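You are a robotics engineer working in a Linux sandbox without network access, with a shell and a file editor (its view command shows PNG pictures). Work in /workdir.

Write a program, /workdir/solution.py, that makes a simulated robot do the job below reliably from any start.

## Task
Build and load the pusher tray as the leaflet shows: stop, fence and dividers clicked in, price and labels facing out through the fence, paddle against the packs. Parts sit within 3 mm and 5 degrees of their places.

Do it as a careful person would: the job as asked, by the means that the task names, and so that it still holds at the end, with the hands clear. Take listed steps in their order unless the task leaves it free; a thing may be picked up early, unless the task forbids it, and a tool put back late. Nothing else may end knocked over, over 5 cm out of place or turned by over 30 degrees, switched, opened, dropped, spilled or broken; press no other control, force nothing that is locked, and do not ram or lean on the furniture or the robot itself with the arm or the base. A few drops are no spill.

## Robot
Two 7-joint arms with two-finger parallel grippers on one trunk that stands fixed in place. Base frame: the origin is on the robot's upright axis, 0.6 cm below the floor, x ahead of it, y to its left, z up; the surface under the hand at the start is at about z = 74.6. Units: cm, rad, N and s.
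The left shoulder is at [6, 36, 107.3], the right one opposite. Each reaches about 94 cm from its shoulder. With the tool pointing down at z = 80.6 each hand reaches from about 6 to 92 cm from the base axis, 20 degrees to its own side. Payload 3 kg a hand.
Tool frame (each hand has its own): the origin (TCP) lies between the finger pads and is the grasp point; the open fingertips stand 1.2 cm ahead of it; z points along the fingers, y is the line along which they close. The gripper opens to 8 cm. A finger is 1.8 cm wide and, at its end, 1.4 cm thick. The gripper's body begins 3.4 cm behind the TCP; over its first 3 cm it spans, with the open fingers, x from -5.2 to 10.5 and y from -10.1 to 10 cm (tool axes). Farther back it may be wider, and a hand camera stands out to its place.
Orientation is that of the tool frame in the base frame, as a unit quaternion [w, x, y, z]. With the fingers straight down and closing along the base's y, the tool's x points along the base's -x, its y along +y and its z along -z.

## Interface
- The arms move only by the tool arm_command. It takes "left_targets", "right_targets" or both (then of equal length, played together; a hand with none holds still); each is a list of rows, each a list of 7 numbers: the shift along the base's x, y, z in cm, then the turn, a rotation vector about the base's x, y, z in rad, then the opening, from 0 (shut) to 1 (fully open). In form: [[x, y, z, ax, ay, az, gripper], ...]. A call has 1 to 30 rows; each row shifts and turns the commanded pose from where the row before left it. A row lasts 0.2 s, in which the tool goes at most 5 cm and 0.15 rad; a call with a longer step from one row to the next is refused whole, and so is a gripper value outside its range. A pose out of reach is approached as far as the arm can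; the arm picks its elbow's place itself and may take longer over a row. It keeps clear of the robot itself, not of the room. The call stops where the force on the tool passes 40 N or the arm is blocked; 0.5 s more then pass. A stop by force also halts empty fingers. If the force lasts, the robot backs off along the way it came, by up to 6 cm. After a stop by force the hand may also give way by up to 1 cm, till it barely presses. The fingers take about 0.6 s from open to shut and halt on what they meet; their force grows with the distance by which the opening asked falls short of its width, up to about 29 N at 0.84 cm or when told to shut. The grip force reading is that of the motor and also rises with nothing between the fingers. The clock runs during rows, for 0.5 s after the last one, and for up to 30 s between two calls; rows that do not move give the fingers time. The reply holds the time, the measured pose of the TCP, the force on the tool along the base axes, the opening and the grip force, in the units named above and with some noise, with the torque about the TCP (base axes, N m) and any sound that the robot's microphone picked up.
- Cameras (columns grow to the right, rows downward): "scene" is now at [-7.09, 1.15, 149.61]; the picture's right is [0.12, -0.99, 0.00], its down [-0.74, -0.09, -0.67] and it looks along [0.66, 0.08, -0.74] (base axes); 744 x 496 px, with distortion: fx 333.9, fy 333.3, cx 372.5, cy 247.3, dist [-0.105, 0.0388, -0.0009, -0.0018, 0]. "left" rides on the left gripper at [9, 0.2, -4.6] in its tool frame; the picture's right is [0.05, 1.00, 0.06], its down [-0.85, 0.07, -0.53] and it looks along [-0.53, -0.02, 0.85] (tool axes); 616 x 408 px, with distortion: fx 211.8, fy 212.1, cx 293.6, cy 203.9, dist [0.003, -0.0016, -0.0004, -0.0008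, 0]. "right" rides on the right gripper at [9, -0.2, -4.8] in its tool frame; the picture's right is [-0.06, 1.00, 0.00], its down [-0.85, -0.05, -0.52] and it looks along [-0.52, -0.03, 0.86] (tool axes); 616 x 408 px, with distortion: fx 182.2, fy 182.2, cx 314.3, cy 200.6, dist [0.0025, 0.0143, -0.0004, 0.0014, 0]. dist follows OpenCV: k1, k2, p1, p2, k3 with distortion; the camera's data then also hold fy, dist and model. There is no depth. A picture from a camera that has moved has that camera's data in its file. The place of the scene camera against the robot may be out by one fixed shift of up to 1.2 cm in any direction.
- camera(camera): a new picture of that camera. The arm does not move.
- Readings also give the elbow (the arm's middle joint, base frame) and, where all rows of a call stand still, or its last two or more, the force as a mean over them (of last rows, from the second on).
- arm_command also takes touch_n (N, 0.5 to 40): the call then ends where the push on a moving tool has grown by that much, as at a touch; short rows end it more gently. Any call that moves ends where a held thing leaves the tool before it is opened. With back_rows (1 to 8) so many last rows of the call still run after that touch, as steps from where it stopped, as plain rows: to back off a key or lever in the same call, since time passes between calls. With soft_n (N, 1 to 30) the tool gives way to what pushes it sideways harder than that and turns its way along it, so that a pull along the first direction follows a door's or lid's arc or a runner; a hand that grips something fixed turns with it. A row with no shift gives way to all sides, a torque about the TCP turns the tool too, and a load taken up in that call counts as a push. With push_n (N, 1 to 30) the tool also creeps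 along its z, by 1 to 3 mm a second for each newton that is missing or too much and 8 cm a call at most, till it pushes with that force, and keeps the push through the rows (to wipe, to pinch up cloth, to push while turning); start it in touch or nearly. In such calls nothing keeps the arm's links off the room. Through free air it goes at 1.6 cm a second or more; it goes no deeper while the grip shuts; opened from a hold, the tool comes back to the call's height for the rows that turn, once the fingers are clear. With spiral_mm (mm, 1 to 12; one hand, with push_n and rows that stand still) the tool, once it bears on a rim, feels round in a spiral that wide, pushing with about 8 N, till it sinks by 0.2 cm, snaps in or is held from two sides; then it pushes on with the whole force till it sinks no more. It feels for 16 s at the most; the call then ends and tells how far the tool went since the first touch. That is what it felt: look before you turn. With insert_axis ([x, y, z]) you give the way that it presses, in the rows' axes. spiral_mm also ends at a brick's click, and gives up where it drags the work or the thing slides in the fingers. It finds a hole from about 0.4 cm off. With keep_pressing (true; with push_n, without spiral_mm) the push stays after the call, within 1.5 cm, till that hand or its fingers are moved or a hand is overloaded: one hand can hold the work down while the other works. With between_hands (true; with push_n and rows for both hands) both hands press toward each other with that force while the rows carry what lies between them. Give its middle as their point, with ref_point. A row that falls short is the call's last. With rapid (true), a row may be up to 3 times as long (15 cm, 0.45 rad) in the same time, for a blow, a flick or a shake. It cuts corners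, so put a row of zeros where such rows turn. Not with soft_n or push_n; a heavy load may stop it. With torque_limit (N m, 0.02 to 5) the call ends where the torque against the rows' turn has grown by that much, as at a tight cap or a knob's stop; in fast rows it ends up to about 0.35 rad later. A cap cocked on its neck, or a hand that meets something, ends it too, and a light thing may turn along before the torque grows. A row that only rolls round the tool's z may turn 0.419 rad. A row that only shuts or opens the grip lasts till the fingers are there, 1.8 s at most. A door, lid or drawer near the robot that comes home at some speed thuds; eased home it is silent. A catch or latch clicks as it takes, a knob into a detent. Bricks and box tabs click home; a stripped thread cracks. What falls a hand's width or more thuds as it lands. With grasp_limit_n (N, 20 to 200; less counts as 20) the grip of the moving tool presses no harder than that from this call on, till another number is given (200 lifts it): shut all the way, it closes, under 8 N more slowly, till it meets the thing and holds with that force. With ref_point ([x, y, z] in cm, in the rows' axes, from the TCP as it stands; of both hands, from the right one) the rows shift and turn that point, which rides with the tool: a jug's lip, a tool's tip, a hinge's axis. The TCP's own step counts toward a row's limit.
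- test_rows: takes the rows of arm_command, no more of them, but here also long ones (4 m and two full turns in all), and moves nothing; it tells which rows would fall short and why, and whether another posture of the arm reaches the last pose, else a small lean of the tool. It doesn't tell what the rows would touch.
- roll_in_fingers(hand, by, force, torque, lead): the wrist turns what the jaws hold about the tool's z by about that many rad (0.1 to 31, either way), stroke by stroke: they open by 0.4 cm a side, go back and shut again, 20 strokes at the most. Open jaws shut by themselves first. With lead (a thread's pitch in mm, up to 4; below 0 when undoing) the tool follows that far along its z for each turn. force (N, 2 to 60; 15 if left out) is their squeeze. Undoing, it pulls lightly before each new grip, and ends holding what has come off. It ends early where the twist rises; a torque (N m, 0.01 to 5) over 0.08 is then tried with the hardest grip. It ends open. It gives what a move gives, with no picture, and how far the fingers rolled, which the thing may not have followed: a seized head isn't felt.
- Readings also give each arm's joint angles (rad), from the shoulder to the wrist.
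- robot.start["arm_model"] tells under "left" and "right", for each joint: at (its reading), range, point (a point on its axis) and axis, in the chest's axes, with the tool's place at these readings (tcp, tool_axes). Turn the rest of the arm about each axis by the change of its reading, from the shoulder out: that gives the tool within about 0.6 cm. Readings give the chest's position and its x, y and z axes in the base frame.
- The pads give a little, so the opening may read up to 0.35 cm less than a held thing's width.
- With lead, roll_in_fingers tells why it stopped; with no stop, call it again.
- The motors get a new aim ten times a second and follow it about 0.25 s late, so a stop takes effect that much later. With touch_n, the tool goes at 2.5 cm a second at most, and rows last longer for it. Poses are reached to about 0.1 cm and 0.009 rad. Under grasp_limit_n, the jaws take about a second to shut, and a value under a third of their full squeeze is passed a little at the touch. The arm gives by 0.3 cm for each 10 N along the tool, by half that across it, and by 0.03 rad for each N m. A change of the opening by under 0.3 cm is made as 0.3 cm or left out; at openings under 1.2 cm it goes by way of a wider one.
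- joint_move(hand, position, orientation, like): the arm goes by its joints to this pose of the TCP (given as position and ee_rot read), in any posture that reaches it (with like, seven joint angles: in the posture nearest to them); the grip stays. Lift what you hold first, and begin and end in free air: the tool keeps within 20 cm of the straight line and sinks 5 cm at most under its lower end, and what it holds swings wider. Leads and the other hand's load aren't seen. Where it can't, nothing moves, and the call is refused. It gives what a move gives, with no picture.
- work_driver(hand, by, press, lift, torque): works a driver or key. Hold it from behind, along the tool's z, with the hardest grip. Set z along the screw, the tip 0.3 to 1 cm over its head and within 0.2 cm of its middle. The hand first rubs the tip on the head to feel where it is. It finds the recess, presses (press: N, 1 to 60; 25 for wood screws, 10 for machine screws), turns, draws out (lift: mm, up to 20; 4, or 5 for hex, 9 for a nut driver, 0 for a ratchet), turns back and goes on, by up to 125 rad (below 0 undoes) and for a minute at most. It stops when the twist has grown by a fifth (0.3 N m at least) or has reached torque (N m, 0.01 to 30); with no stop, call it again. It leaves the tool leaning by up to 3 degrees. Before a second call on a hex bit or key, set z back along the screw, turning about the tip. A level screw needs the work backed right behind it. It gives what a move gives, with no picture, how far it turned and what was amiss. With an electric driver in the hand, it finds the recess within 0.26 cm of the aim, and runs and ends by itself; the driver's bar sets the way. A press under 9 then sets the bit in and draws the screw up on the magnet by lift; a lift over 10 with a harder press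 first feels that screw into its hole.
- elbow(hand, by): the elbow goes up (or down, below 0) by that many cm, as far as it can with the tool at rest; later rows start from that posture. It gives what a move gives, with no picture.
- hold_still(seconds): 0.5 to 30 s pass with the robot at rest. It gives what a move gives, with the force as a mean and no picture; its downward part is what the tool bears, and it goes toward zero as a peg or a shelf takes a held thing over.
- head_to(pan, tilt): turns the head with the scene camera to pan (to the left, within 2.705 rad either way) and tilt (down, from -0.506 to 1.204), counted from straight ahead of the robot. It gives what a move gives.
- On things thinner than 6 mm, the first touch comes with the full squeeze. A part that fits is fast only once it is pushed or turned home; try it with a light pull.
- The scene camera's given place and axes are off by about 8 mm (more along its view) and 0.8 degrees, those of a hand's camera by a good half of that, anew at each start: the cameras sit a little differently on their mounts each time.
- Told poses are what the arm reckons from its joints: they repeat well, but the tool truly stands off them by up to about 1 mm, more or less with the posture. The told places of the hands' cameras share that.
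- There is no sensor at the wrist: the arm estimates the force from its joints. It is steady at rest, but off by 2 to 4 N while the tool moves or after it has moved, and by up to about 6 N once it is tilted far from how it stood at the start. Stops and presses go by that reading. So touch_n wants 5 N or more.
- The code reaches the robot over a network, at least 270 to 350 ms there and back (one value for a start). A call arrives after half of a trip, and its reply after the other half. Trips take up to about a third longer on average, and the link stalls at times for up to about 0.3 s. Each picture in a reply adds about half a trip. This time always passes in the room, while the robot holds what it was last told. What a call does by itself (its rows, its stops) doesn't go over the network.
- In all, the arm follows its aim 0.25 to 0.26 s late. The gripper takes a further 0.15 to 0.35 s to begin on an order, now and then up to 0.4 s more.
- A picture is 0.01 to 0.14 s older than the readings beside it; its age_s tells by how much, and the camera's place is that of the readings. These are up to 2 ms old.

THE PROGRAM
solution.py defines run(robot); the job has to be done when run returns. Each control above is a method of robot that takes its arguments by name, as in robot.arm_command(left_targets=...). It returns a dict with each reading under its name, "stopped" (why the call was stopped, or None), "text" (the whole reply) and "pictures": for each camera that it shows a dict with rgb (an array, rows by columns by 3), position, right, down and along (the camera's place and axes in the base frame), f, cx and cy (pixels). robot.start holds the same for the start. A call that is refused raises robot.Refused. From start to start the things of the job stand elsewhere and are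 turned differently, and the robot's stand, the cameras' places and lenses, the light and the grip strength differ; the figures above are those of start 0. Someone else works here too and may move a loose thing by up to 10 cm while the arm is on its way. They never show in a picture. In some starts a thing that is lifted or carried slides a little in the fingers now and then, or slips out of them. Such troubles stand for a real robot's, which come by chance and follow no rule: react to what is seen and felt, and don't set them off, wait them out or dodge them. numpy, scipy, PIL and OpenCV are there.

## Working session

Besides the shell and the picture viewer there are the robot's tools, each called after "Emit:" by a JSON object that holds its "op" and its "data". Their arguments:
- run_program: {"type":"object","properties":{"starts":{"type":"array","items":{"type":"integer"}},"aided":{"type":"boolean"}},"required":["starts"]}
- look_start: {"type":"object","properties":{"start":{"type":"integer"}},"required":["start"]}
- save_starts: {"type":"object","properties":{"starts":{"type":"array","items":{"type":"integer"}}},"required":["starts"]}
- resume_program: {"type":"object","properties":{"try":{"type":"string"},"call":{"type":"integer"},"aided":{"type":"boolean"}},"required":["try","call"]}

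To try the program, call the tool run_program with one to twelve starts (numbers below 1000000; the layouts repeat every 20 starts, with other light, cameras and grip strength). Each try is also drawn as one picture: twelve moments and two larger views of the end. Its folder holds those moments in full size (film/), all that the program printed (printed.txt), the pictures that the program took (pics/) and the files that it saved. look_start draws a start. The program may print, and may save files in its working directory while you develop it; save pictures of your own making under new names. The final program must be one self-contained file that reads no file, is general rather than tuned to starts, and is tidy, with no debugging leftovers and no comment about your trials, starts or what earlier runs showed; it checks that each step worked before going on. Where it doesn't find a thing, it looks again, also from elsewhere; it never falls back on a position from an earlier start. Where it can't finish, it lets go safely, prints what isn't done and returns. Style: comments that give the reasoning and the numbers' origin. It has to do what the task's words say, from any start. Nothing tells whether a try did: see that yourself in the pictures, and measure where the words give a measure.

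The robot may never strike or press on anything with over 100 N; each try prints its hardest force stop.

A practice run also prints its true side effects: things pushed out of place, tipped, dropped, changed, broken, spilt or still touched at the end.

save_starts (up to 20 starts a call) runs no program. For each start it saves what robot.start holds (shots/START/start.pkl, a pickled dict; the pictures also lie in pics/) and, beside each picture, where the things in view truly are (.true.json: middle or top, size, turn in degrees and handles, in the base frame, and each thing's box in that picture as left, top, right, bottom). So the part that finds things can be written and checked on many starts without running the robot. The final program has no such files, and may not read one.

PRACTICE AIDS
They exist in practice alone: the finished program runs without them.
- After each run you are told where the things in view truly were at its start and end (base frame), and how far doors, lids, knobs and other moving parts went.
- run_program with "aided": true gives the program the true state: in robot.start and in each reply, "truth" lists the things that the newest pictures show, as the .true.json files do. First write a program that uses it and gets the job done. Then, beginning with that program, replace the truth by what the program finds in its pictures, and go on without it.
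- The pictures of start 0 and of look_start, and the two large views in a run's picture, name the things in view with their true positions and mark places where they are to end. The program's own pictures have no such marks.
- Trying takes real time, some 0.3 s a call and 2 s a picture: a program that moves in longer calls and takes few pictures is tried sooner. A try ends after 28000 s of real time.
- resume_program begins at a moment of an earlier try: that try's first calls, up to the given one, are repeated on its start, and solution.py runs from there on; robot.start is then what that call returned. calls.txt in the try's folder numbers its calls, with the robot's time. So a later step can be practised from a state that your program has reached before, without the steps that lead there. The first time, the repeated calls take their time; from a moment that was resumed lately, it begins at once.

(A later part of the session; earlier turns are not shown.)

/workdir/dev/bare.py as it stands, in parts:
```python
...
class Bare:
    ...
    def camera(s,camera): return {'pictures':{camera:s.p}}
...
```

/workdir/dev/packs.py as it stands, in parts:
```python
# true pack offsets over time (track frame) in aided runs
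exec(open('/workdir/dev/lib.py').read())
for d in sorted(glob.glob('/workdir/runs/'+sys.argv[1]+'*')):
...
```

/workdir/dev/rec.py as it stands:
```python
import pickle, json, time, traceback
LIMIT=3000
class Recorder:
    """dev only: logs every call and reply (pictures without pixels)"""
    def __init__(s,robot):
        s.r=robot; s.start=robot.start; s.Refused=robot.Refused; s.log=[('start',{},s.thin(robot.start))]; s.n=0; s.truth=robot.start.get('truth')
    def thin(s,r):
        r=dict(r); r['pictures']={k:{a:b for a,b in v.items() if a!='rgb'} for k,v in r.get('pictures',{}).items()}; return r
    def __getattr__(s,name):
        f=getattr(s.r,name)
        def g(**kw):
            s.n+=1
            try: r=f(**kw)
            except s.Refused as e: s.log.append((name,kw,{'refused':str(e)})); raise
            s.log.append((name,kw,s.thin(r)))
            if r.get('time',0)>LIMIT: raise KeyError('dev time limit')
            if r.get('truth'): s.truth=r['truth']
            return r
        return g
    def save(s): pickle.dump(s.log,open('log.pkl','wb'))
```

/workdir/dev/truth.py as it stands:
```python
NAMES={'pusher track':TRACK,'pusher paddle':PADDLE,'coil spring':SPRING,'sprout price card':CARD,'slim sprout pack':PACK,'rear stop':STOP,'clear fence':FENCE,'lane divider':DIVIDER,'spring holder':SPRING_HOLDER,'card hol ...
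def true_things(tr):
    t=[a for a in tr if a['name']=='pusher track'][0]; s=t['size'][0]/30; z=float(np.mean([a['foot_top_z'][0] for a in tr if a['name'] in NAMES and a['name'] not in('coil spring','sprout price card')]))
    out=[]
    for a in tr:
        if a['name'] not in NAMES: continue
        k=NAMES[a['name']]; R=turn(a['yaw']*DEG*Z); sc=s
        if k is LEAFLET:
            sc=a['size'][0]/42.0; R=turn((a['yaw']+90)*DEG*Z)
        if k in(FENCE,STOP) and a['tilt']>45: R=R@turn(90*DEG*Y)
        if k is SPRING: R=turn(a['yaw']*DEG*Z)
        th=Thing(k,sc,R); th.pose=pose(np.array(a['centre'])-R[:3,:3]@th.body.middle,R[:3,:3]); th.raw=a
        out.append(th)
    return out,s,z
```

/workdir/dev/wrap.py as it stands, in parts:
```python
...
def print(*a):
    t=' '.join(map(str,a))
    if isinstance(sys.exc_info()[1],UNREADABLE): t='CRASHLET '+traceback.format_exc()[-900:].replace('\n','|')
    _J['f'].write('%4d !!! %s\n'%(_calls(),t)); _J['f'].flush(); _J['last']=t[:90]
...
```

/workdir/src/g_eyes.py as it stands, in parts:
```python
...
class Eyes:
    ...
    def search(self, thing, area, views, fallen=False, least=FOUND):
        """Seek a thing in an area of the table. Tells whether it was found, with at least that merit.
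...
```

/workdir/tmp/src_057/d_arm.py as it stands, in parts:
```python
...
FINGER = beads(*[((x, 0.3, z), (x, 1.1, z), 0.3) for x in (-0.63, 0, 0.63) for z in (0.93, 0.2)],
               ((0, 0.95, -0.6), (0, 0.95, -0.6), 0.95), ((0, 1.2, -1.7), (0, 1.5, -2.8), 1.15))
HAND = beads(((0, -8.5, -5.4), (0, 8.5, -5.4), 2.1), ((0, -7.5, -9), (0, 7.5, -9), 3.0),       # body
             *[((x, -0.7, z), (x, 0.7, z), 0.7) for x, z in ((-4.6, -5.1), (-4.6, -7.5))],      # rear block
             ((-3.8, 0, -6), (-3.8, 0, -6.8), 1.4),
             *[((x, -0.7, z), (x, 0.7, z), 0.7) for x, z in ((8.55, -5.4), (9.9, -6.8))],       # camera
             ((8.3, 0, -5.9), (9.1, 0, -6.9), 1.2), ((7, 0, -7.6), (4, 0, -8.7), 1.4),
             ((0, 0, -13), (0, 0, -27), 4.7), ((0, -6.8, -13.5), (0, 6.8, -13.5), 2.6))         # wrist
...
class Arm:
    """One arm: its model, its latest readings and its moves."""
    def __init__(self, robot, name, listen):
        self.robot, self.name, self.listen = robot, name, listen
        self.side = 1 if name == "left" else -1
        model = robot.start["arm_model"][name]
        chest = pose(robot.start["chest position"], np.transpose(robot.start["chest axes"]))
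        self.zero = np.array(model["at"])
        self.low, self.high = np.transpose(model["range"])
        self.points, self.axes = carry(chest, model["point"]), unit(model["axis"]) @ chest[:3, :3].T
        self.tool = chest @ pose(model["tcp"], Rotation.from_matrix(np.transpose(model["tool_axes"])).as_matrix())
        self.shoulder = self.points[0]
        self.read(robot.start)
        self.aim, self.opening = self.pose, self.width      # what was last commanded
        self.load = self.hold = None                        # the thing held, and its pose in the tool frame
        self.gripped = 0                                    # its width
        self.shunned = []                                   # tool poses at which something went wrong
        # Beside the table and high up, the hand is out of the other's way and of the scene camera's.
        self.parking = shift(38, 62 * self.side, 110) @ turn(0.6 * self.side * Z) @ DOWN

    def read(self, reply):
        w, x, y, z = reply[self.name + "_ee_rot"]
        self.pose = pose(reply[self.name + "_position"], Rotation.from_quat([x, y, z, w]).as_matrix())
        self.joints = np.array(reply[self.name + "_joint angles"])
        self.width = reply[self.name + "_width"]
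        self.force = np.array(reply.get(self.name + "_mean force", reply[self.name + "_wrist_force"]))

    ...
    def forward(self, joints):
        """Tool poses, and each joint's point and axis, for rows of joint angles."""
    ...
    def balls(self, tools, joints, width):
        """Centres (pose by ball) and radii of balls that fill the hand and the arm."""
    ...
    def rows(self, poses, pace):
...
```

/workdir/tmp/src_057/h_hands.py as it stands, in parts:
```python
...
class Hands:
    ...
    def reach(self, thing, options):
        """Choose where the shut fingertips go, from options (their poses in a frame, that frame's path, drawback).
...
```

```bash
cd /workdir && cat > dev/seq.py <<'E'
import json,glob,os,sys
d='/workdir/runs/'+sys.argv[1].replace(':','_start')
calls=[l.split() for l in open(d+'/calls.txt')]
fs=[f for f in sorted(glob.glob(d+'/pics/*.json'),key=lambda f:int(os.path.basename(f).split('_')[0])) if not os.path.basename(f).startswith('000') and 'true' not in f]
t=0;o=''
for c in calls:
    dt=float(c[1])-t; t=float(c[1])
    if c[3]=='camera':
        f=fs.pop(0); p=json.load(open(f))['position']
        if int(sys.argv[2])<=int(c[0])<=int(sys.argv[3]): print(o,'#%s %s(%.0f,%.0f,%.0f)'%(c[0],os.path.basename(f)[:5],*p))
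        o=''
    else: o+='%s%.1f '%(c[3][0],dt) if c[3][0]=='a' else c[3][0]+' '
E
python dev/seq.py 057:414 60 700
```

```text
a1.8 a3.0 a1.3 a1.2 a1.6 a1.3 j a1.9 t j  #65 083_r(69,-30,95)
 #66 084_l(51,-5,90)
a4.9 a1.6 a1.0 a1.1 a1.0 a2.3 a1.7 a1.2 a1.5 a1.2 j j a1.6 j t a2.8 j j  #85 107_l(39,6,92)
 #86 108_r(59,-21,92)
j j a5.4 a2.9 j j  #93 116_l(44,11,92)
 #94 117_r(59,-18,83)
a4.6  #96 120_l(44,12,92)
 #97 121_r(59,-14,83)
a2.4  #99 123_l(44,12,92)
 #100 124_r(59,-13,83)
a1.8  #102 126_l(44,12,92)
 #103 127_r(59,-12,83)
a1.8 a1.4 j j a2.2  #109 134_r(59,-13,92)
a2.1 j j t  #114 140_r(54,-23,94)
a4.1  #116 142_r(54,-23,87)
a1.8 a2.6 a1.4 a1.7 a1.3 j a1.1 t j j  #127 154_l(81,16,105)
 #128 155_r(60,-8,90)
a2.7 a1.6 a1.0 a1.1 a1.0 a1.0 a1.1 a4.1 a1.7 a1.2 a1.4 j j a1.4  #143 172_r(60,-8,94)
a6.5 j a1.1 t  #148 178_r(67,-34,87)
a4.9  #150 180_r(67,-34,78)
a1.8 a2.6 a1.9 a1.7 a2.1 j j a2.1 t j  #161 192_l(62,32,96)
 #162 193_r(48,24,90)
a2.6 a1.8 a2.5 a1.7 a1.4 a1.4 j a1.6 j j j t  #175 208_l(47,22,98)
a2.0  #177 210_l(47,22,95)
a1.7 a6.1 a1.4 a1.6 j j t a1.7 j j  #188 222_r(48,-2,94)
 #189 223_l(72,17,79)
a4.3 a1.6 a1.0 a1.1 a1.0 a1.0 a1.1 a3.0 a1.6 a1.5 a1.5 a2.3 j j a1.8 j t a1.9 a2.8 a1.4 a1.1 a1.0 a1.0 a1.1 a1.0 a1.4 a1.4 a4.9 j j t  #221 258_r(53,34,97)
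a4.9  #223 260_r(53,34,88)
a1.7 a2.7 a1.9 a1.7 a2.0 j j a1.8 t a1.9 j j  #236 274_l(75,-3,94)
 #237 275_r(59,-19,78)
a3.0 j j a1.8  #242 280_l(39,5,93)
j  #244 283_l(59,11,90)
a3.5 a1.6 a1.0 a1.1 a1.0 a1.0 a1.0 a2.8 a1.6 a1.3 a1.4 a1.7 j j a1.7 j t a1.8 a2.2 a1.7 a1.1 a1.0 a1.1 a1.0 a1.1 a1.0 a1.6 a1.5 a1.7 j  #275 315_l(77,30,88)
j t  #278 318_l(91,33,96)
a3.6  #280 321_l(91,33,90)
a1.9 a3.2 a1.4 a1.5 a1.6 a1.6 j a1.2 t a1.7 j j  #293 334_r(48,-2,99)
 #294 335_l(54,19,95)
a2.8 a2.0 a1.0 a1.0 a1.8 a1.0 a1.1 a2.3 a1.7 a4.3 a6.0 a1.6 a1.3 a1.4 a1.2  #310 352_l(54,19,95)
 #311 353_r(48,-2,99)
j j a1.6 j t  #317 360_l(50,8,92)
a3.1  #319 362_l(50,8,88)
a1.8 a3.0 a1.4 a1.4 a1.7 a1.7 j a1.6 t j j  #331 375_r(75,-18,94)
 #332 376_l(67,14,89)
a6.7 a4.1 j a2.0  #337 382_r(42,-14,98)
a7.8 a1.6 a1.0 a1.1 a1.0 a1.0 a1.1 a2.9 a1.7 a1.4 a1.5 a1.2 a1.5 j t a1.8 a2.3 a1.6 a1.1 a1.0 a1.0 a1.0 a1.1 a1.4 a1.4 j j a1.6 j t  #368 414_l(46,14,92)
a3.0  #370 417_l(47,14,87)
a1.9 a2.8 a1.4 a1.4 a1.6 j t j j  #380 427_r(42,-15,94)
 #381 428_l(56,15,88)
a5.7 a6.8 a1.9 a2.7 j t a2.3 j  #390 439_r(70,-13,94)
 #391 440_l(56,15,88)
a6.3 j a1.4 a2.6 a3.0 t a2.2 j a1.8  #401 451_r(70,-13,94)
 #402 452_l(56,15,89)
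a8.9 j j a1.9  #407 458_r(27,-5,98)
a8.1 a1.6 a1.0 a1.1 a1.0 a1.0 a1.0 a2.9 a1.7 a1.2 a1.4 a1.6 a1.5 j t a2.0 a2.2 a1.6 a1.0 a1.0 a1.0 a1.5 a1.2 j t a2.6 j j a2.1  #437 489_r(74,-16,97)
 #438 490_l(62,14,91)
a5.5 a2.8  #441 493_l(61,12,82)
 #442 494_r(74,-16,97)
a3.0  #444 496_l(61,9,82)
 #445 497_r(74,-16,97)
a2.0  #447 499_l(61,9,82)
 #448 500_r(74,-16,97)
a1.7  #450 502_l(61,9,82)
 #451 503_r(74,-16,97)
a1.8 a1.4 j j a1.6  #457 510_l(61,9,91)
j j j t  #462 515_r(75,-31,93)
a2.1 a3.0 a2.1 a1.6 a1.5 j t a2.3 j j  #473 526_l(75,36,105)
 #474 527_r(53,15,100)
a6.3 a1.6 a1.1 a1.0 a1.0 a1.0 a1.1 a3.0 a4.0 a2.3 a1.8 a2.2 a1.1 a1.0 a1.0 a1.0 a1.1 a1.8 a1.5 a1.2  #495 549_l(75,36,105)
 #496 550_r(52,16,97)
j j j j t  #502 556_l(39,-12,93)
a2.2 a3.0 a2.0 a1.8 a1.8 j a1.0 t a2.6 j j  #514 569_r(76,-18,105)
 #515 570_l(70,-0,100)
a6.3 a1.8 a1.0 a1.0 a1.1 a1.7 a1.1 a2.8 a4.0 a2.2 a1.9 a1.7 a1.7 a1.0 a1.0 a1.1 a1.0 a1.0 a1.2 a1.5 a1.2  #537 593_l(70,-0,97)
 #538 594_r(76,-18,105)
j j a1.5 j t  #544 600_l(51,49,93)
a1.7 a3.0 a2.0 a1.6 a2.2 j a1.4 t j j  #555 611_r(77,-11,105)
 #556 612_l(70,7,100)
a6.2 a1.7 a1.0 a1.0 a1.0 a1.1 a1.0 a2.8 a4.1 a2.3 a1.8 a1.4 a1.0 a1.0 a1.0 a1.1 a1.0 a1.4 a1.5 a1.4  #577 634_l(70,7,97)
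 #578 635_r(77,-11,105)
j j a3.6 j t a2.1 j j  #587 644_l(77,9,97)
 #588 645_r(59,-17,92)
j j a4.4 a2.8 j j  #595 653_l(79,11,92)
 #596 654_r(59,-14,85)
a3.0  #598 656_l(79,11,92)
 #599 657_r(59,-12,85)
a2.1  #601 659_l(79,11,92)
 #602 660_r(59,-12,85)
a1.9 a1.6 a1.6 j j a1.7 j  #610 668_r(59,-11,99)
j  #612 670_r(47,-6,96)
j  #614 672_r(52,6,99)
a4.3 j a1.0 t a4.4 a1.0 a1.0 a1.1 a1.0 a1.0 a1.9 a1.2 a1.0 a1.0 a1.5 a1.4 a1.4 j j j j  #636 695_l(60,7,101)
j  #638 697_l(47,6,96)
j  #640 699_l(52,-6,99)
 #641 700_l(52,-6,99)
 #642 701_l(52,-6,99)
j j a2.5 j j  #648 707_r(59,-11,98)
j  #650 709_r(47,-6,95)
j  #652 711_r(52,6,98)
 #653 712_r(52,6,98)
 #654 713_r(52,6,98)
 #655 714_r(52,6,98)
```

```bash
cd /workdir && sed -n '378,392p' runs/057_start414/calls.txt; cp solution.py tmp/final_057.py; cat > solution.py <<'E'
def run(robot):
    print(robot.start["text"][:1400])
    robot.head_to(pan=-0.2, tilt=1.0)
    robot.camera(camera="scene"); robot.camera(camera="right"); robot.camera(camera="left")
E
sed -n '345,368p' src/g_eyes.py
```

```text
378 712.9 s joint_move
379 714.9 s joint_move
380 715.3 s camera
381 715.8 s camera
382 721.5 s arm_command
383 728.3 s arm_command
384 730.2 s arm_command
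385 732.9 s arm_command
386 734.2 s joint_move
387 734.6 s test_rows
388 736.9 s arm_command
389 739.2 s joint_move
390 739.5 s camera
391 740.0 s camera
392 746.3 s arm_command

    def watch(self, arm, thing, unlike=()):
        """A hand's own camera sees a flat part edge on; so the other hand looks at its face, if it can."""
        bearings = np.arctan2(arm.pose[1, 1], arm.pose[0, 1]) + np.array([25, -25, 155, -155]) * DEG
        points = carry(thing.pose, thing.look.points[::max(1, len(thing.look.points) // 30)])
        view = self.look(self.room.other(arm), points, bearings, 35, 22, unlike)
        if arm.load:
            arm.check_load()
        return [view] if view else []

    def views_at_hand(self, arm, thing):
        return self.watch(arm, thing) + [self.picture(arm)]

    def fit_load(self, arm, start, give, views, with_track=False):
        """Copies of the load and the track, fitted to the views; the load may slide by about give from its start."""
        load, track = arm.load.moved(start), self.room.track.moved(self.room.track.pose)
        turning = give / 4 * (load.kind is not SPRING)      # it is round, so that its turn neither shows nor matters
        slip = spread((give, 0.05, give), (0.015, turning, 0.015), frame=arm.pose)
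        slip[:3, 3:6] = np.cross(slip[3:6, 3:6].T, (start - arm.pose)[:3, 3]).T     # it turns about the pads
        others = [t for t in self.room.things[1:] if t is not arm.load]
        fit({load: slip, track: TRACK_FREEDOM} if with_track else {load: slip}, views, others, (7, 4, 3, 2, 2))
        return load, track

    def likeliest_slide(self, arm, unmoved, views):
```

Emit:
{"op": "resume_program", "data": {"try": "057_start414", "call": 384}}

```text
start 414: the program ran to its end; ended at 733 s after 4 calls; force stops 1, the hardest at 57 N; side effects: pt stop is still touched; pt divider0 is still touched; picture: runs/058_start414/film.png
truly, at the start (base frame, cm): pusher track middle [60.6, 3.8, 75.7], turned -94.0 degrees; pusher paddle middle [66.4, 32.3, 78.4], turned -5.0 degrees; coil spring middle [51.7, -30.4, 76.7], turned 69.0 degrees; sprout price card middle [90.8, 24.9, 77.9], turned 69.0 degrees; slim sprout pack middle [39.9, -21.8, 79.6], turned -85.0 degrees; slim sprout pack middle [67.4, -26.7, 79.6], turned -31.0 degrees; slim sprout pack middle [59.9, 45.9, 79.6], turned -16.0 degrees; rear stop middle [51.2, 33.3, 75.5], turned -141.0 degrees; clear fence middle [58.7, -36.5, 75.3], turned -72.0 degrees; lane divider middle [44.1, 4.8, 77.5], turned -104.0 degrees; lane divider middle [48.3, -1.7, 77.5], turned -98.0 degrees; spring holder middle [51.7, -30.4, 75.5], turned -111.0 degrees; leaflet middle [87.1, -13.2, 88.2], turned -103.0 degrees; card holder middle [91.0, 24.8, 75.5], turned 69.0 degrees
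truly, at the end (base frame, cm): pusher track middle [60.7, 3.7, 75.7], turned -94.0 degrees; pusher paddle middle [60.4, 0.2, 79.7], turned -94.0 degrees; coil spring middle [60.4, -0.7, 78.6], turned -94.0 degrees; sprout price card middle [61.6, 18.0, 79.6], turned 175.0 degrees; slim sprout pack middle [39.9, -21.8, 79.6], turned -85.0 degrees; slim sprout pack middle [67.4, -26.7, 79.6], turned -31.0 degrees; slim sprout pack middle [59.9, 45.9, 79.6], turned -16.0 degrees; rear stop middle [59.8, -8.5, 77.1], turned -94.0 degrees; clear fence middle [61.7, 18.0, 77.6], turned -94.0 degrees; lane divider middle [55.1, 5.4, 81.1], turned -94.0 degrees; lane divider middle [66.4, 4.6, 78.1], turned -94.0 degrees; leaflet middle [87.1, -13.2, 88.2], turned -103.0 degrees; spring holder middle [51.7, -30.4, 75.5], turned -111.0 degrees
time: 729.4
left_position: [55.12, 5.35, 83.65]
left_ee_rot: [0.0, 0.734, 0.679, 0.0]
left_wrist_force: [-0.6, 0.9, -0.5]
left_ft_torque: [-0.18, 0.05, 0.01]
left_width: 0.66
left_grip_force: 30.8
left_joint angles: [0.585, 0.456, -0.026, 2.11, 0.023, 0.576, -1.107]
left_elbow: [23.92, 24.41, 132.09]
right_position: [64.66, -5.23, 79.93]
right_ee_rot: [-0.082, 0.851, -0.45, -0.259]
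right_wrist_force: [-1.8, -3.6, 2.8]
right_ft_torque: [0.21, 0.21, -0.16]
right_width: 8.01
right_grip_force: 0.1
right_joint angles: [-0.23, 1.045, 0.761, 1.529, -0.183, 1.012, -1.738]
right_elbow: [36.8, -37.42, 118.0]
right joints allow a turn about the tool's z of: [4.189, -2.269]
chest position: [-0.0, 0.02, 107.31]
chest axes: [[1.0, 0.0, 0.0001], [0.0, 1.0, 0.0], [-0.0001, 0.0, 1.0]]
head pan, tilt: [0.082, 0.892]
stops so far: 1, the hardest at 57 N
stopped in row 5 (right hand): the force on the tool passed its limit at 57 N (the readings are from after the stop); the commanded pose is now the measured one
```

```bash
cd /workdir && cat > solution.py <<'E'
def run(robot):
    print("\n".join(l for l in robot.start["text"].split("\n") if not l.startswith(("left","chest","head","right_w","right_ft","right_g"))))
    print("\n".join(l for l in robot.hold_still(seconds=0.5)["text"].split("\n") if l.startswith(("right_pos","right_j","right_ee"))))
E
```

```text
(no output)
```

Emit:
{"op": "resume_program", "data": {"try": "057_start414", "call": 381}}

```text
start 414: the program ran to its end; ended at 716 s after 1 calls; force stops 0; side effects: pt divider0 is still touched; picture: runs/059_start414/film.png
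truly, at the start (base frame, cm): pusher track middle [60.6, 3.8, 75.7], turned -94.0 degrees; pusher paddle middle [66.4, 32.3, 78.4], turned -5.0 degrees; coil spring middle [51.7, -30.4, 76.7], turned 69.0 degrees; sprout price card middle [90.8, 24.9, 77.9], turned 69.0 degrees; slim sprout pack middle [39.9, -21.8, 79.6], turned -85.0 degrees; slim sprout pack middle [67.4, -26.7, 79.6], turned -31.0 degrees; slim sprout pack middle [59.9, 45.9, 79.6], turned -16.0 degrees; rear stop middle [51.2, 33.3, 75.5], turned -141.0 degrees; clear fence middle [58.7, -36.5, 75.3], turned -72.0 degrees; lane divider middle [44.1, 4.8, 77.5], turned -104.0 degrees; lane divider middle [48.3, -1.7, 77.5], turned -98.0 degrees; spring holder middle [51.7, -30.4, 75.5], turned -111.0 degrees; leaflet middle [87.1, -13.2, 88.2], turned -103.0 degrees; card holder middle [91.0, 24.8, 75.5], turned 69.0 degrees
truly, at the end (base frame, cm): pusher track middle [60.6, 3.7, 75.7], turned -94.0 degrees; pusher paddle middle [60.4, 0.2, 79.7], turned -94.0 degrees; coil spring middle [60.3, -0.7, 78.6], turned -94.0 degrees; sprout price card middle [61.6, 18.0, 79.6], turned 175.0 degrees; slim sprout pack middle [39.9, -21.8, 79.6], turned -85.0 degrees; slim sprout pack middle [67.4, -26.7, 79.6], turned -31.0 degrees; slim sprout pack middle [59.9, 45.9, 79.6], turned -16.0 degrees; rear stop middle [59.7, -8.5, 77.1], turned -94.0 degrees; clear fence middle [61.7, 18.0, 77.6], turned -94.0 degrees; lane divider middle [55.1, 5.3, 81.1], turned -94.0 degrees; lane divider middle [66.3, 4.6, 78.1], turned -94.0 degrees; spring holder middle [51.7, -30.4, 75.5], turned -111.0 degrees; leaflet middle [87.1, -13.2, 88.2], turned -103.0 degrees; card holder middle [92.1, 24.4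, 75.5], turned 68.0 degrees
taken
right_position: [47.56, -7.03, 91.65]
right_ee_rot: [0.069, -0.434, 0.895, 0.071]
right_joint angles: [0.557, 0.079, 0.047, 2.473, 0.271, 0.443, -0.538]
```

Emit:
{"op": "resume_program", "data": {"try": "057_start414", "call": 382}}

```text
start 414: the program ran to its end; ended at 722 s after 1 calls; force stops 0; side effects: pt divider0 is still touched; picture: runs/060_start414/film.png
truly, at the start (base frame, cm): pusher track middle [60.6, 3.8, 75.7], turned -94.0 degrees; pusher paddle middle [66.4, 32.3, 78.4], turned -5.0 degrees; coil spring middle [51.7, -30.4, 76.7], turned 69.0 degrees; sprout price card middle [90.8, 24.9, 77.9], turned 69.0 degrees; slim sprout pack middle [39.9, -21.8, 79.6], turned -85.0 degrees; slim sprout pack middle [67.4, -26.7, 79.6], turned -31.0 degrees; slim sprout pack middle [59.9, 45.9, 79.6], turned -16.0 degrees; rear stop middle [51.2, 33.3, 75.5], turned -141.0 degrees; clear fence middle [58.7, -36.5, 75.3], turned -72.0 degrees; lane divider middle [44.1, 4.8, 77.5], turned -104.0 degrees; lane divider middle [48.3, -1.7, 77.5], turned -98.0 degrees; spring holder middle [51.7, -30.4, 75.5], turned -111.0 degrees; leaflet middle [87.1, -13.2, 88.2], turned -103.0 degrees; card holder middle [91.0, 24.8, 75.5], turned 69.0 degrees
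truly, at the end (base frame, cm): pusher track middle [60.6, 3.7, 75.7], turned -94.0 degrees; pusher paddle middle [60.4, 0.2, 79.7], turned -94.0 degrees; coil spring middle [60.3, -0.7, 78.6], turned -94.0 degrees; sprout price card middle [61.6, 18.0, 79.6], turned 175.0 degrees; slim sprout pack middle [39.9, -21.8, 79.6], turned -85.0 degrees; slim sprout pack middle [67.4, -26.7, 79.6], turned -31.0 degrees; slim sprout pack middle [59.9, 45.9, 79.6], turned -16.0 degrees; rear stop middle [59.7, -8.5, 77.1], turned -94.0 degrees; clear fence middle [61.7, 18.0, 77.6], turned -94.0 degrees; lane divider middle [55.1, 5.3, 81.1], turned -94.0 degrees; lane divider middle [66.3, 4.6, 78.1], turned -94.0 degrees; spring holder middle [51.7, -30.4, 75.5], turned -111.0 degrees; leaflet middle [87.1, -13.2, 88.2], turned -103.0 degrees; card holder middle [92.1, 24.4, 75.5], turned 68.0 degrees
time: 720.3
right_position: [47.48, -7.02, 95.04]
right_ee_rot: [0.07, -0.435, 0.895, 0.067]
right_joint angles: [0.553, 0.0, 0.044, 2.463, 0.222, 0.529, -0.49]
right_elbow: [12.8, -31.42, 138.9]
right hand out of reach, approached as far as the arm can: row 1 (row 1: the arm would meet the other arm; short by 0.3 cm and 0.0 rad)
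right joints allow a turn about the tool's z of: [0.0, -1.745]
right_position: [47.49, -7.04, 95.04]
right_ee_rot: [0.07, -0.435, 0.895, 0.066]
right_joint angles: [0.553, 0.0, 0.044, 2.463, 0.222, 0.531, -0.49]
```

Emit:
{"op": "resume_program", "data": {"try": "057_start414", "call": 383}}

```text
start 414: the program ran to its end; ended at 729 s after 1 calls; force stops 0; side effects: pt divider0 is still touched; picture: runs/061_start414/film.png
truly, at the start (base frame, cm): pusher track middle [60.6, 3.8, 75.7], turned -94.0 degrees; pusher paddle middle [66.4, 32.3, 78.4], turned -5.0 degrees; coil spring middle [51.7, -30.4, 76.7], turned 69.0 degrees; sprout price card middle [90.8, 24.9, 77.9], turned 69.0 degrees; slim sprout pack middle [39.9, -21.8, 79.6], turned -85.0 degrees; slim sprout pack middle [67.4, -26.7, 79.6], turned -31.0 degrees; slim sprout pack middle [59.9, 45.9, 79.6], turned -16.0 degrees; rear stop middle [51.2, 33.3, 75.5], turned -141.0 degrees; clear fence middle [58.7, -36.5, 75.3], turned -72.0 degrees; lane divider middle [44.1, 4.8, 77.5], turned -104.0 degrees; lane divider middle [48.3, -1.7, 77.5], turned -98.0 degrees; spring holder middle [51.7, -30.4, 75.5], turned -111.0 degrees; leaflet middle [87.1, -13.2, 88.2], turned -103.0 degrees; card holder middle [91.0, 24.8, 75.5], turned 69.0 degrees
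truly, at the end (base frame, cm): pusher track middle [60.7, 3.7, 75.7], turned -94.0 degrees; pusher paddle middle [60.4, 0.2, 79.7], turned -94.0 degrees; coil spring middle [60.4, -0.7, 78.6], turned -94.0 degrees; sprout price card middle [61.6, 18.0, 79.6], turned 175.0 degrees; slim sprout pack middle [39.9, -21.8, 79.6], turned -85.0 degrees; slim sprout pack middle [67.4, -26.7, 79.6], turned -31.0 degrees; slim sprout pack middle [59.9, 45.9, 79.6], turned -16.0 degrees; rear stop middle [59.8, -8.5, 77.1], turned -94.0 degrees; clear fence middle [61.7, 18.0, 77.6], turned -94.0 degrees; lane divider middle [55.1, 5.4, 81.1], turned -94.0 degrees; lane divider middle [66.4, 4.6, 78.1], turned -94.0 degrees; leaflet middle [87.1, -13.2, 88.2], turned -103.0 degrees; spring holder middle [51.7, -30.4, 75.5], turned -111.0 degrees; card holder middle [92.1, 24.4, 75.5], turned 68.0 degrees
time: 727.5
right_position: [64.65, -5.26, 94.92]
right_ee_rot: [-0.085, 0.851, -0.451, -0.255]
right_joint angles: [-0.323, 0.819, 0.895, 1.55, -0.099, 1.197, -1.681]
right_elbow: [33.3, -38.42, 125.1]
right joints allow a turn about the tool's z of: [4.014, -2.269]
right_position: [64.65, -5.27, 94.93]
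right_ee_rot: [-0.085, 0.851, -0.451, -0.255]
right_joint angles: [-0.323, 0.819, 0.895, 1.55, -0.099, 1.197, -1.681]
```

```bash
cd /workdir && grep -c refused runs/05[0-6]_*/printed.txt runs/04*/printed.txt 2>/dev/null | grep -v ":0" | head -40; cat dev/build.sh; grep -n -i "refus" dev/*.py | head; python - <<'E'
import pickle,glob,collections,re
C=collections.Counter(); n=0
for d in sorted(glob.glob('/workdir/runs/0[45]*')):
    try: log=pickle.load(open(d+'/log.pkl','rb'))
    except Exception: continue
    n+=1
    for i,(name,kw,r) in enumerate(log):
        if name=='arm_command':
            m=re.search(r'out of reach.*',r.get('text',''))
            if m:
                why=re.search(r'\(row \d+: ([^;]*); short by ([\d.]+)',m.group(0))
                C[why.group(1) if why else m.group(0)[:80]]+=1
                if why and float(why.group(2))>1: print(d[-12:],i,len(kw.get('left_targets') or kw.get('right_targets')),m.group(0)[44:200])
print(n,C)
E
```

```text
#!/bin/sh
cd /workdir; for f in src/*.py dev/truth.py dev/rec.py dev/wrap.py $@; do cat $f; echo; echo; done > solution.py; python -m py_compile solution.py
dev/c.py:11:    if 'refused' in x: print(i,n,x); continue
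dev/dry.py:53:    r=Replay(RUNS[seed%20]); st=[x for x in r.states if x[2]=='survey'][-1]; R=r.at(st[1],st=st); job=r.job; r.Refused=Trouble
dev/e6.py:10:        except r.Refused as e: _print('refused',e); r.hold_still(seconds=.5); return
dev/rec.py:6:        s.r=robot; s.start=robot.start; s.Refused=robot.Refused; s.log=[('start',{},s.thin(robot.start))]; s.n=0; s.truth=robot.start.get('truth')
dev/rec.py:14:            except s.Refused as e: s.log.append((name,kw,{'refused':str(e)})); raise
040_start218 539 4 an: row 3 (row 3: the arm would meet the other arm; short by 3.3 cm and 0.0 rad)
040_start223 411 6 an: row 1 (row 1: the arm would meet the other arm; short by 1.1 cm and 0.0 rad)
040_start223 421 8 an: row 5 (row 5: the arm would meet the other arm; short by 3.5 cm and 0.0 rad)
040_start223 425 16 an: row 1 (row 1: the arm would meet the other arm; short by 1.2 cm and 0.052 rad)
041_start228 260 5 an: row 4 (row 4: the arm would meet the other arm; short by 1.4 cm and 0.0 rad)
041_start230 317 4 an: row 1 (row 1: the arm would meet the other arm; short by 3.2 cm and 0.0 rad)
041_start230 345 4 an: row 1 (row 1: the arm would meet the other arm; short by 3.2 cm and 0.0 rad)
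041_start230 349 8 an: row 1 (row 1: the arm would meet the other arm; short by 1.6 cm and 0.052 rad)
041_start230 480 19 an: row 13 (row 13: the arm would meet the other arm; short by 2.2 cm and 0.07 rad)
041_start230 481 4 an: row 1 (row 1: the arm would meet the other arm; short by 3.1 cm and 0.0 rad)
041_start234 332 7 an: row 4 (row 4: the arm would meet the other arm; short by 3.1 cm and 0.0 rad)
041_start238 96 24 an: row 24 (row 24: the arm would meet the other arm; short by 1.5 cm and 0.017 rad)
041_start238 213 5 an: row 4 (row 4: the arm would meet the other arm; short by 3.3 cm and 0.0 rad)
041_start238 223 6 an: row 3 (row 3: the arm would meet the other arm; short by 3.5 cm and 0.0 rad)
042_start240 379 6 an: row 5 (row 5: the arm would meet the other arm; short by 2.3 cm and 0.0 rad)
042_start240 793 3 an: row 2 (row 2: the arm would meet the other arm; short by 2.6 cm and 0.0 rad)
042_start245 89 20 an: row 20 (row 20: the arm would meet the other arm; short by 1.1 cm and 0.017 rad)
056_start310 274 6 an: row 1 (row 1: the arm would meet the other arm; short by 3.1 cm and 0.0 rad)
056_start310 415 6 an: row 1 (row 1: the arm would meet the other arm; short by 3.0 cm and 0.0 rad)
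056_start313 500 8 an: row 7 (row 7: the arm would meet the other arm; short by 2.9 cm and 0.0 rad)
056_start318 95 24 an: row 24 (row 24: the arm would meet the other arm; short by 1.2 cm and 0.017 rad)
056_start318 599 24 an: row 24 (row 24: the arm would meet the other arm; short by 1.8 cm and 0.017 rad)
056_start318 1135 1 an: row 1 (row 1: the arm would meet the other arm; short by 2.5 cm and 0.0 rad)
056_start327 516 4 an: row 1 (row 1: the arm would meet the other arm; short by 3.2 cm and 0.0 rad)
056_start328 231 5 an: row 4 (row 4: the arm would meet the other arm; short by 3.4 cm and 0.0 rad)
70 Counter({'the arm would meet the other arm': 44})
```

```bash
cd /workdir && python - <<'E'
import pickle,glob,collections,re,numpy as np
np.set_printoptions(precision=1,suppress=True)
R=collections.Counter(); far=[]
for d in sorted(glob.glob('/workdir/runs/0[45]*')):
    try: log=pickle.load(open(d+'/log.pkl','rb'))
    except Exception: continue
    last=log[0][2]
    for i,(name,kw,r) in enumerate(log):
        if 'refused' in r: R[name,re.sub(r'[\d.]+','N',r['refused'])[:150]]+=1
        if name=='arm_command' and 'text' in r:
            h='left' if 'left_targets' in kw else 'right'; rows=np.array(kw[h+'_targets'])
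            asked=rows[:,:3].sum(0); got=np.subtract(r[h+'_position'],last[h+'_position'])
            if 'out of reach' in r['text']:
                nx=[(n[0]+('!' if 'refused' in x else '')) for n,k,x in log[i+1:i+4]]
                print(d[-12:],i,len(rows),asked,got,r['stopped'],*nx)
            elif not r['stopped']: far.append(np.linalg.norm(asked-got))
        if 'left_position' in r: last=r
print(R, np.sort(far)[-12:])
E
```

```text
040_start217 684 16 [  1.5 -41.8  -5.3] [  1.6 -41.4  -5.2] None c c a
040_start218 91 24 [ -4.  -51.7 -11. ] [ -3.7 -51.  -10.8] None c c j!
040_start218 539 4 [ 0.  0. 13.] [-0.  -0.   6.5] None j j a
040_start218 594 16 [  5.9 -40.4 -11.5] [  6.  -39.8 -11.3] None c c j
040_start218 750 16 [  3.  -40.8  -4.3] [  3.1 -40.1  -4.1] None c c a
040_start223 411 6 [ 0.   0.  21.9] [-0.   0.   2.6] None j j j
040_start223 421 8 [  0.   0. -28.] [ -0.   -0.  -13.9] None j t j!
040_start223 425 16 [ 13.5   1.4 -14.1] [ 0.1 -0.  -0. ] None a j t
040_start223 601 16 [-10.7   0.3   7. ] [-9.6  0.4  6.5] None j c j
041_start228 260 5 [  0.   0. -17.] [  0.1   0.  -12.2] None j j a
041_start230 317 4 [ 0.  0. 13.] [ 0.  0. -0.] None j! a j
041_start230 342 8 [-5.8  1.8  0. ] [-4.6  1.9  0.1] None j! a a
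041_start230 344 8 [-7.2 -1.8  0. ] [0.1 0.1 0.2] None a j t
041_start230 345 4 [  0.   0. -13.] [ 0.  0. -0.] None j t j!
041_start230 349 8 [-11.   -7.6  -9.8] [0. 0. 0.] None j t j
041_start230 480 19 [31.2 12.8  0. ] [21.   4.9  1.4] None a a a
041_start230 481 4 [  0.   0. -13.] [ 0.  -0.  -0.1] None a a j
041_start231 439 6 [ 0.  0. 22.] [-0.1  0.  10.8] None j j j
041_start234 332 7 [  0.    0.  -24.6] [ -0.   -0.  -10.9] None a j t
041_start235 365 8 [ 0.  0. 28.] [-0.  -0.   3.1] None j j j
041_start238 96 24 [ -4.  -52.6 -12.1] [ -3.4 -51.2 -11.6] None a j t
041_start238 213 5 [ 0.  0. 17.] [ 0.1 -0.1 10.3] None j j j
041_start238 223 6 [  0.   0. -22.] [-0.  -0.  -7.5] None a j a
042_start240 379 6 [  0.   0. -22.] [  0.   -0.1 -16.1] None c a j
042_start240 793 3 [0. 0. 9.] [ 0.  -0.   3.4] None j j a
042_start243 358 18 [  2.  -42.4  -8.1] [  2.2 -41.8  -7.9] None c c j
042_start243 476 15 [-10.5  -0.6   1.5] [-3.8 -0.7  0.6] None j a c
042_start244 440 8 [  0.   0. -28.] [ -0.    0.1 -20. ] None c a a
042_start245 89 20 [ -4.4 -43.  -12.6] [ -4.  -41.9 -12.3] None c c a
056_start310 274 6 [ 0.  0. 22.] [ 0.  -0.   0.6] None j j a
056_start310 412 12 [ -3.5 -20.   -8.7] [ -1.1 -15.5  -6.2] None c c a
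056_start310 415 6 [ 0.   0.  19.5] [0.  0.  0.3] None j! a a
056_start313 249 24 [-17.9 -55.1 -12. ] [-17.5 -54.6 -11.9] None c c a
056_start313 500 8 [  0.   0. -28.] [ -0.    0.1 -21.6] None c a j
056_start318 95 24 [ -3.  -52.7 -11.9] [ -2.5 -51.7 -11.5] None c c a
056_start318 242 16 [-22.5  -2.7   7.6] [-6.4 -0.6  3. ] None j t j
056_start318 251 8 [10.  -1.2 -1.7] [ 3.4 -0.7 -0.6] None j c a
056_start318 599 24 [ -1.2  54.2 -13. ] [ -0.5  52.7 -12.5] None c c a
056_start318 1135 1 [0. 0. 3.] [-0.   0.1  0.5] None j a c
056_start318 1141 9 [-8.8  1.7  0. ] [-7.1  1.7 -0.1] None a c a
056_start327 382 6 [  0.   0. -22.] [  0.    0.1 -10.3] None a j! a
056_start327 515 12 [0. 0. 6.] [ 0.  -0.   1.4] None a j j
056_start327 516 4 [ 0.  0. 13.] [0. 0. 0.] None j j a
056_start328 231 5 [  0.   0. -17.] [ -0.   0. -10.] None c a a
Counter({('joint_move', 'it found no way there; nothing moved'): 45}) [1.6 1.6 1.6 1.6 1.6 1.6 1.7 1.8 1.9 1.9 1.9 2. ]
```

```bash
cd /workdir && cat > dev/block.py <<'E'
exec(open('/workdir/dev/lib.py').read())
ev=[];free=[]
for d in sorted(glob.glob('/workdir/runs/0[2345]*')):
    try: log=pickle.load(open(d+'/log.pkl','rb'))
    except Exception: continue
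    if 'arm_model' not in log[0][2]: continue
    class R: start=log[0][2]
    arms=[Arm(R,n,None) for n in('left','right')]
    for i,(name,kw,r) in enumerate(log):
        if 'left_position' not in r or 'text' not in r: continue
        if np.linalg.norm(np.subtract(r['left_position'],r['right_position']))>55 and 'other arm' not in r['text']: continue
        [a.read(r) for a in arms]
        rec=[(a.pose,a.joints,a.width,a.forward(a.joints[None])[1][0]) for a in arms]
        B=[a.balls(a.pose,a.joints,a.width) for a in arms]
        G=cdist(B[0][0][0],B[1][0][0])-B[0][1][:,None]-B[1][1]; k=np.unravel_index(G.argmin(),G.shape)
        if 'would meet the other arm' in r['text'] and name=='arm_command':
            ev.append(rec); n0=2*len(FINGER); n1=n0+len(HAND)
            nm=lambda j:'finger' if j<n0 else 'hand%s'%HAND[j-n0,:3].round().astype(int).tolist() if j<n1 else 'link%d'%(j-n1)
            print(d[-12:],i,'%.1f'%G.min(),nm(k[0]),nm(k[1]))
        elif G.min()<9: free.append((G.min(),rec))
pickle.dump((ev,free),open('/workdir/tmp/block.pkl','wb')); print(len(ev),len(free),np.percentile([f[0] for f in free],[0,1,5,20,50]))
E
OMP_NUM_THREADS=1 python dev/block.py | sed 's/_start/:/' | sort -k3 -n | awk '{printf "%s ; ", $0; if(NR%2==0) print ""}'
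```

```text
s/033:8 191 -1.1 link9 hand[0, 8, -9] ; 65 12988 [-0.5   2.43  3.94  4.67  5.64] ; 
s/033:3 922 2.2 hand[0, -8, -9] link11 ; s/033:3 923 2.2 hand[0, -8, -9] link11 ; 
s/033:3 924 2.2 hand[0, -8, -9] link11 ; 039:218 239 2.5 hand[-5, 0, -5] link0 ; 
036:205 395 3.9 hand[-5, 1, -5] hand[0, 0, -27] ; 041:230 344 4.3 link3 finger ; 
041:230 345 4.3 link3 finger ; 041:230 349 4.3 link3 finger ; 
041:230 342 4.4 link3 finger ; s/033:3 487 4.4 hand[-5, -1, -5] link3 ; 
056:310 274 4.5 hand[-5, -1, -5] link0 ; 039:218 237 4.6 finger link3 ; 
040:223 421 4.6 finger link3 ; 040:223 425 4.6 finger link3 ; 
040:223 601 4.6 hand[0, -8, -5] link4 ; 041:230 317 4.6 hand[0, 8, -9] finger ; 
042:240 379 4.7 hand[0, -8, -9] link5 ; 056:318 1135 4.7 hand[0, -8, -9] finger ; 
056:327 515 4.7 link4 hand[0, 8, -9] ; 056:327 516 4.7 link4 hand[0, 8, -9] ; 
/033:10 304 4.8 finger link3 ; 039:214 334 4.8 link3 hand[-5, 1, -5] ; 
040:217 684 4.8 hand[-5, -1, -5] link3 ; 040:218 539 4.8 finger link3 ; 
041:235 365 4.8 link3 hand[-5, 1, -5] ; 042:243 476 4.8 finger link3 ; 
056:313 249 4.8 hand[0, -8, -9] link3 ; 056:318 1141 4.8 hand[0, -8, -9] finger ; 
056:328 231 4.8 hand[0, -8, -9] link5 ; 036:203 421 4.9 link3 finger ; 
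036:203 80 4.9 hand[0, 0, -13] link3 ; 039:218 91 4.9 finger hand[0, 8, -9] ; 
040:218 594 4.9 hand[-5, -1, -5] link3 ; 040:218 750 4.9 hand[-5, -1, -5] link3 ; 
040:218 91 4.9 finger hand[0, 8, -9] ; 042:244 440 4.9 hand[0, -8, -9] link5 ; 
056:318 95 4.9 finger hand[0, 8, -9] ; /033:10 90 5.0 link4 hand[0, 8, -9] ; 
036:203 261 5.0 finger link3 ; 041:228 260 5.0 hand[0, -8, -9] link4 ; 
041:234 332 5.0 link3 finger ; 056:310 412 5.0 hand[0, -8, -5] link3 ; 
056:310 415 5.0 hand[0, -8, -5] link3 ; 039:211 239 5.1 hand[0, -8, -5] link3 ; 
039:213 466 5.1 hand[-5, -1, -5] link3 ; 040:223 411 5.1 hand[0, -8, -5] link3 ; 
041:230 481 5.1 finger link3 ; 042:240 793 5.1 link3 hand[-5, 1, -5] ; 
056:327 382 5.1 link4 hand[0, 8, -5] ; 041:230 480 5.2 finger link3 ; 
041:238 96 5.2 finger hand[0, 8, -9] ; 042:243 358 5.2 hand[-5, -1, -5] link3 ; 
042:245 89 5.2 hand[0, -8, -5] link4 ; 056:313 500 5.2 hand[0, -8, -9] link5 ; 
056:318 242 5.2 hand[-5, -1, -5] link3 ; 039:213 313 5.3 hand[-5, -1, -5] link3 ; 
041:231 439 5.3 finger link3 ; 041:238 213 5.3 finger link3 ; 
039:218 477 5.4 link3 hand[-5, 1, -5] ; 041:238 223 5.4 finger link3 ; 
039:213 310 5.5 hand[-5, -1, -5] link3 ; 056:318 251 5.5 hand[0, -8, -5] link4 ; 
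056:318 599 5.5 link4 hand[0, 8, -9] ; s/033:3 90 5.5 hand[-5, -1, -5] link3 ; 
```

```bash
cd /workdir && cat > solution.py <<'E'
def run(robot):
    def do(rows):
        r=robot.arm_command(right_targets=[list(x)+[1] for x in rows])
        print(len(rows),r["right_position"],r["right_ee_rot"],r["stopped"],[l[:260] for l in r["text"].split("\n") if "reach" in l or "command" in l or "left out" in l])
    print(robot.start["right_position"])
    do([(0,0,4,0,0,0)]*18+[(0,0,-4,0,0,0)]*3)
    do([(0,0,-4,0,0,0)]*5)
    do([(0,0,0,0,0,.14)]*30+[]) 
    do([(0,0,0,0,0,-.14)]*5)
E
```

```text
(no output)
```

Emit:
{"op": "resume_program", "data": {"try": "057_start414", "call": 4}}

```text
start 414: the program ran to its end; ended at 23 s after 4 calls; force stops 0; side effects: none; picture: runs/062_start414/film.png
truly, at the start (base frame, cm): pusher track middle [60.6, 3.8, 75.7], turned -94.0 degrees; pusher paddle middle [66.4, 32.3, 78.4], turned -5.0 degrees; coil spring middle [51.7, -30.4, 76.7], turned 69.0 degrees; sprout price card middle [90.8, 24.9, 77.9], turned 69.0 degrees; slim sprout pack middle [39.9, -21.8, 79.6], turned -85.0 degrees; slim sprout pack middle [67.4, -26.7, 79.6], turned -31.0 degrees; slim sprout pack middle [59.9, 45.9, 79.6], turned -16.0 degrees; rear stop middle [51.2, 33.3, 75.5], turned -141.0 degrees; clear fence middle [58.7, -36.5, 75.3], turned -72.0 degrees; lane divider middle [44.1, 4.8, 77.5], turned -104.0 degrees; lane divider middle [48.3, -1.7, 77.5], turned -98.0 degrees; spring holder middle [51.7, -30.4, 75.5], turned -111.0 degrees; leaflet middle [87.1, -13.2, 88.2], turned -103.0 degrees; card holder middle [91.0, 24.8, 75.5], turned 69.0 degrees
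truly, at the end (base frame, cm): pusher track middle [60.6, 3.8, 75.7], turned -94.0 degrees; pusher paddle middle [66.4, 32.3, 78.4], turned -5.0 degrees; coil spring middle [51.7, -30.4, 76.7], turned 69.0 degrees; sprout price card middle [90.8, 24.9, 77.9], turned 69.0 degrees; slim sprout pack middle [39.9, -21.8, 79.6], turned -85.0 degrees; slim sprout pack middle [67.4, -26.7, 79.6], turned -31.0 degrees; slim sprout pack middle [59.9, 45.9, 79.6], turned -16.0 degrees; rear stop middle [51.2, 33.3, 75.5], turned -141.0 degrees; clear fence middle [58.7, -36.5, 75.3], turned -72.0 degrees; lane divider middle [44.1, 4.8, 77.5], turned -104.0 degrees; lane divider middle [48.3, -1.7, 77.5], turned -98.0 degrees
[37.99, -62.01, 110.01]
21 [37.95, -61.93, 150.85] [0.0, 0.296, 0.955, -0.002] None ['right hand out of reach, approached as far as the arm can: row 11 (row 11: the arm is stretched; short by 3.2 cm and 0.0 rad)']
5 [37.88, -61.94, 130.86] [-0.002, 0.296, 0.955, -0.001] None []
30 [37.94, -61.89, 130.82] [0.001, 0.974, 0.227, -0.001] None []
5 [37.91, -61.94, 130.81] [0.0, 0.992, -0.123, 0.0] None []
```

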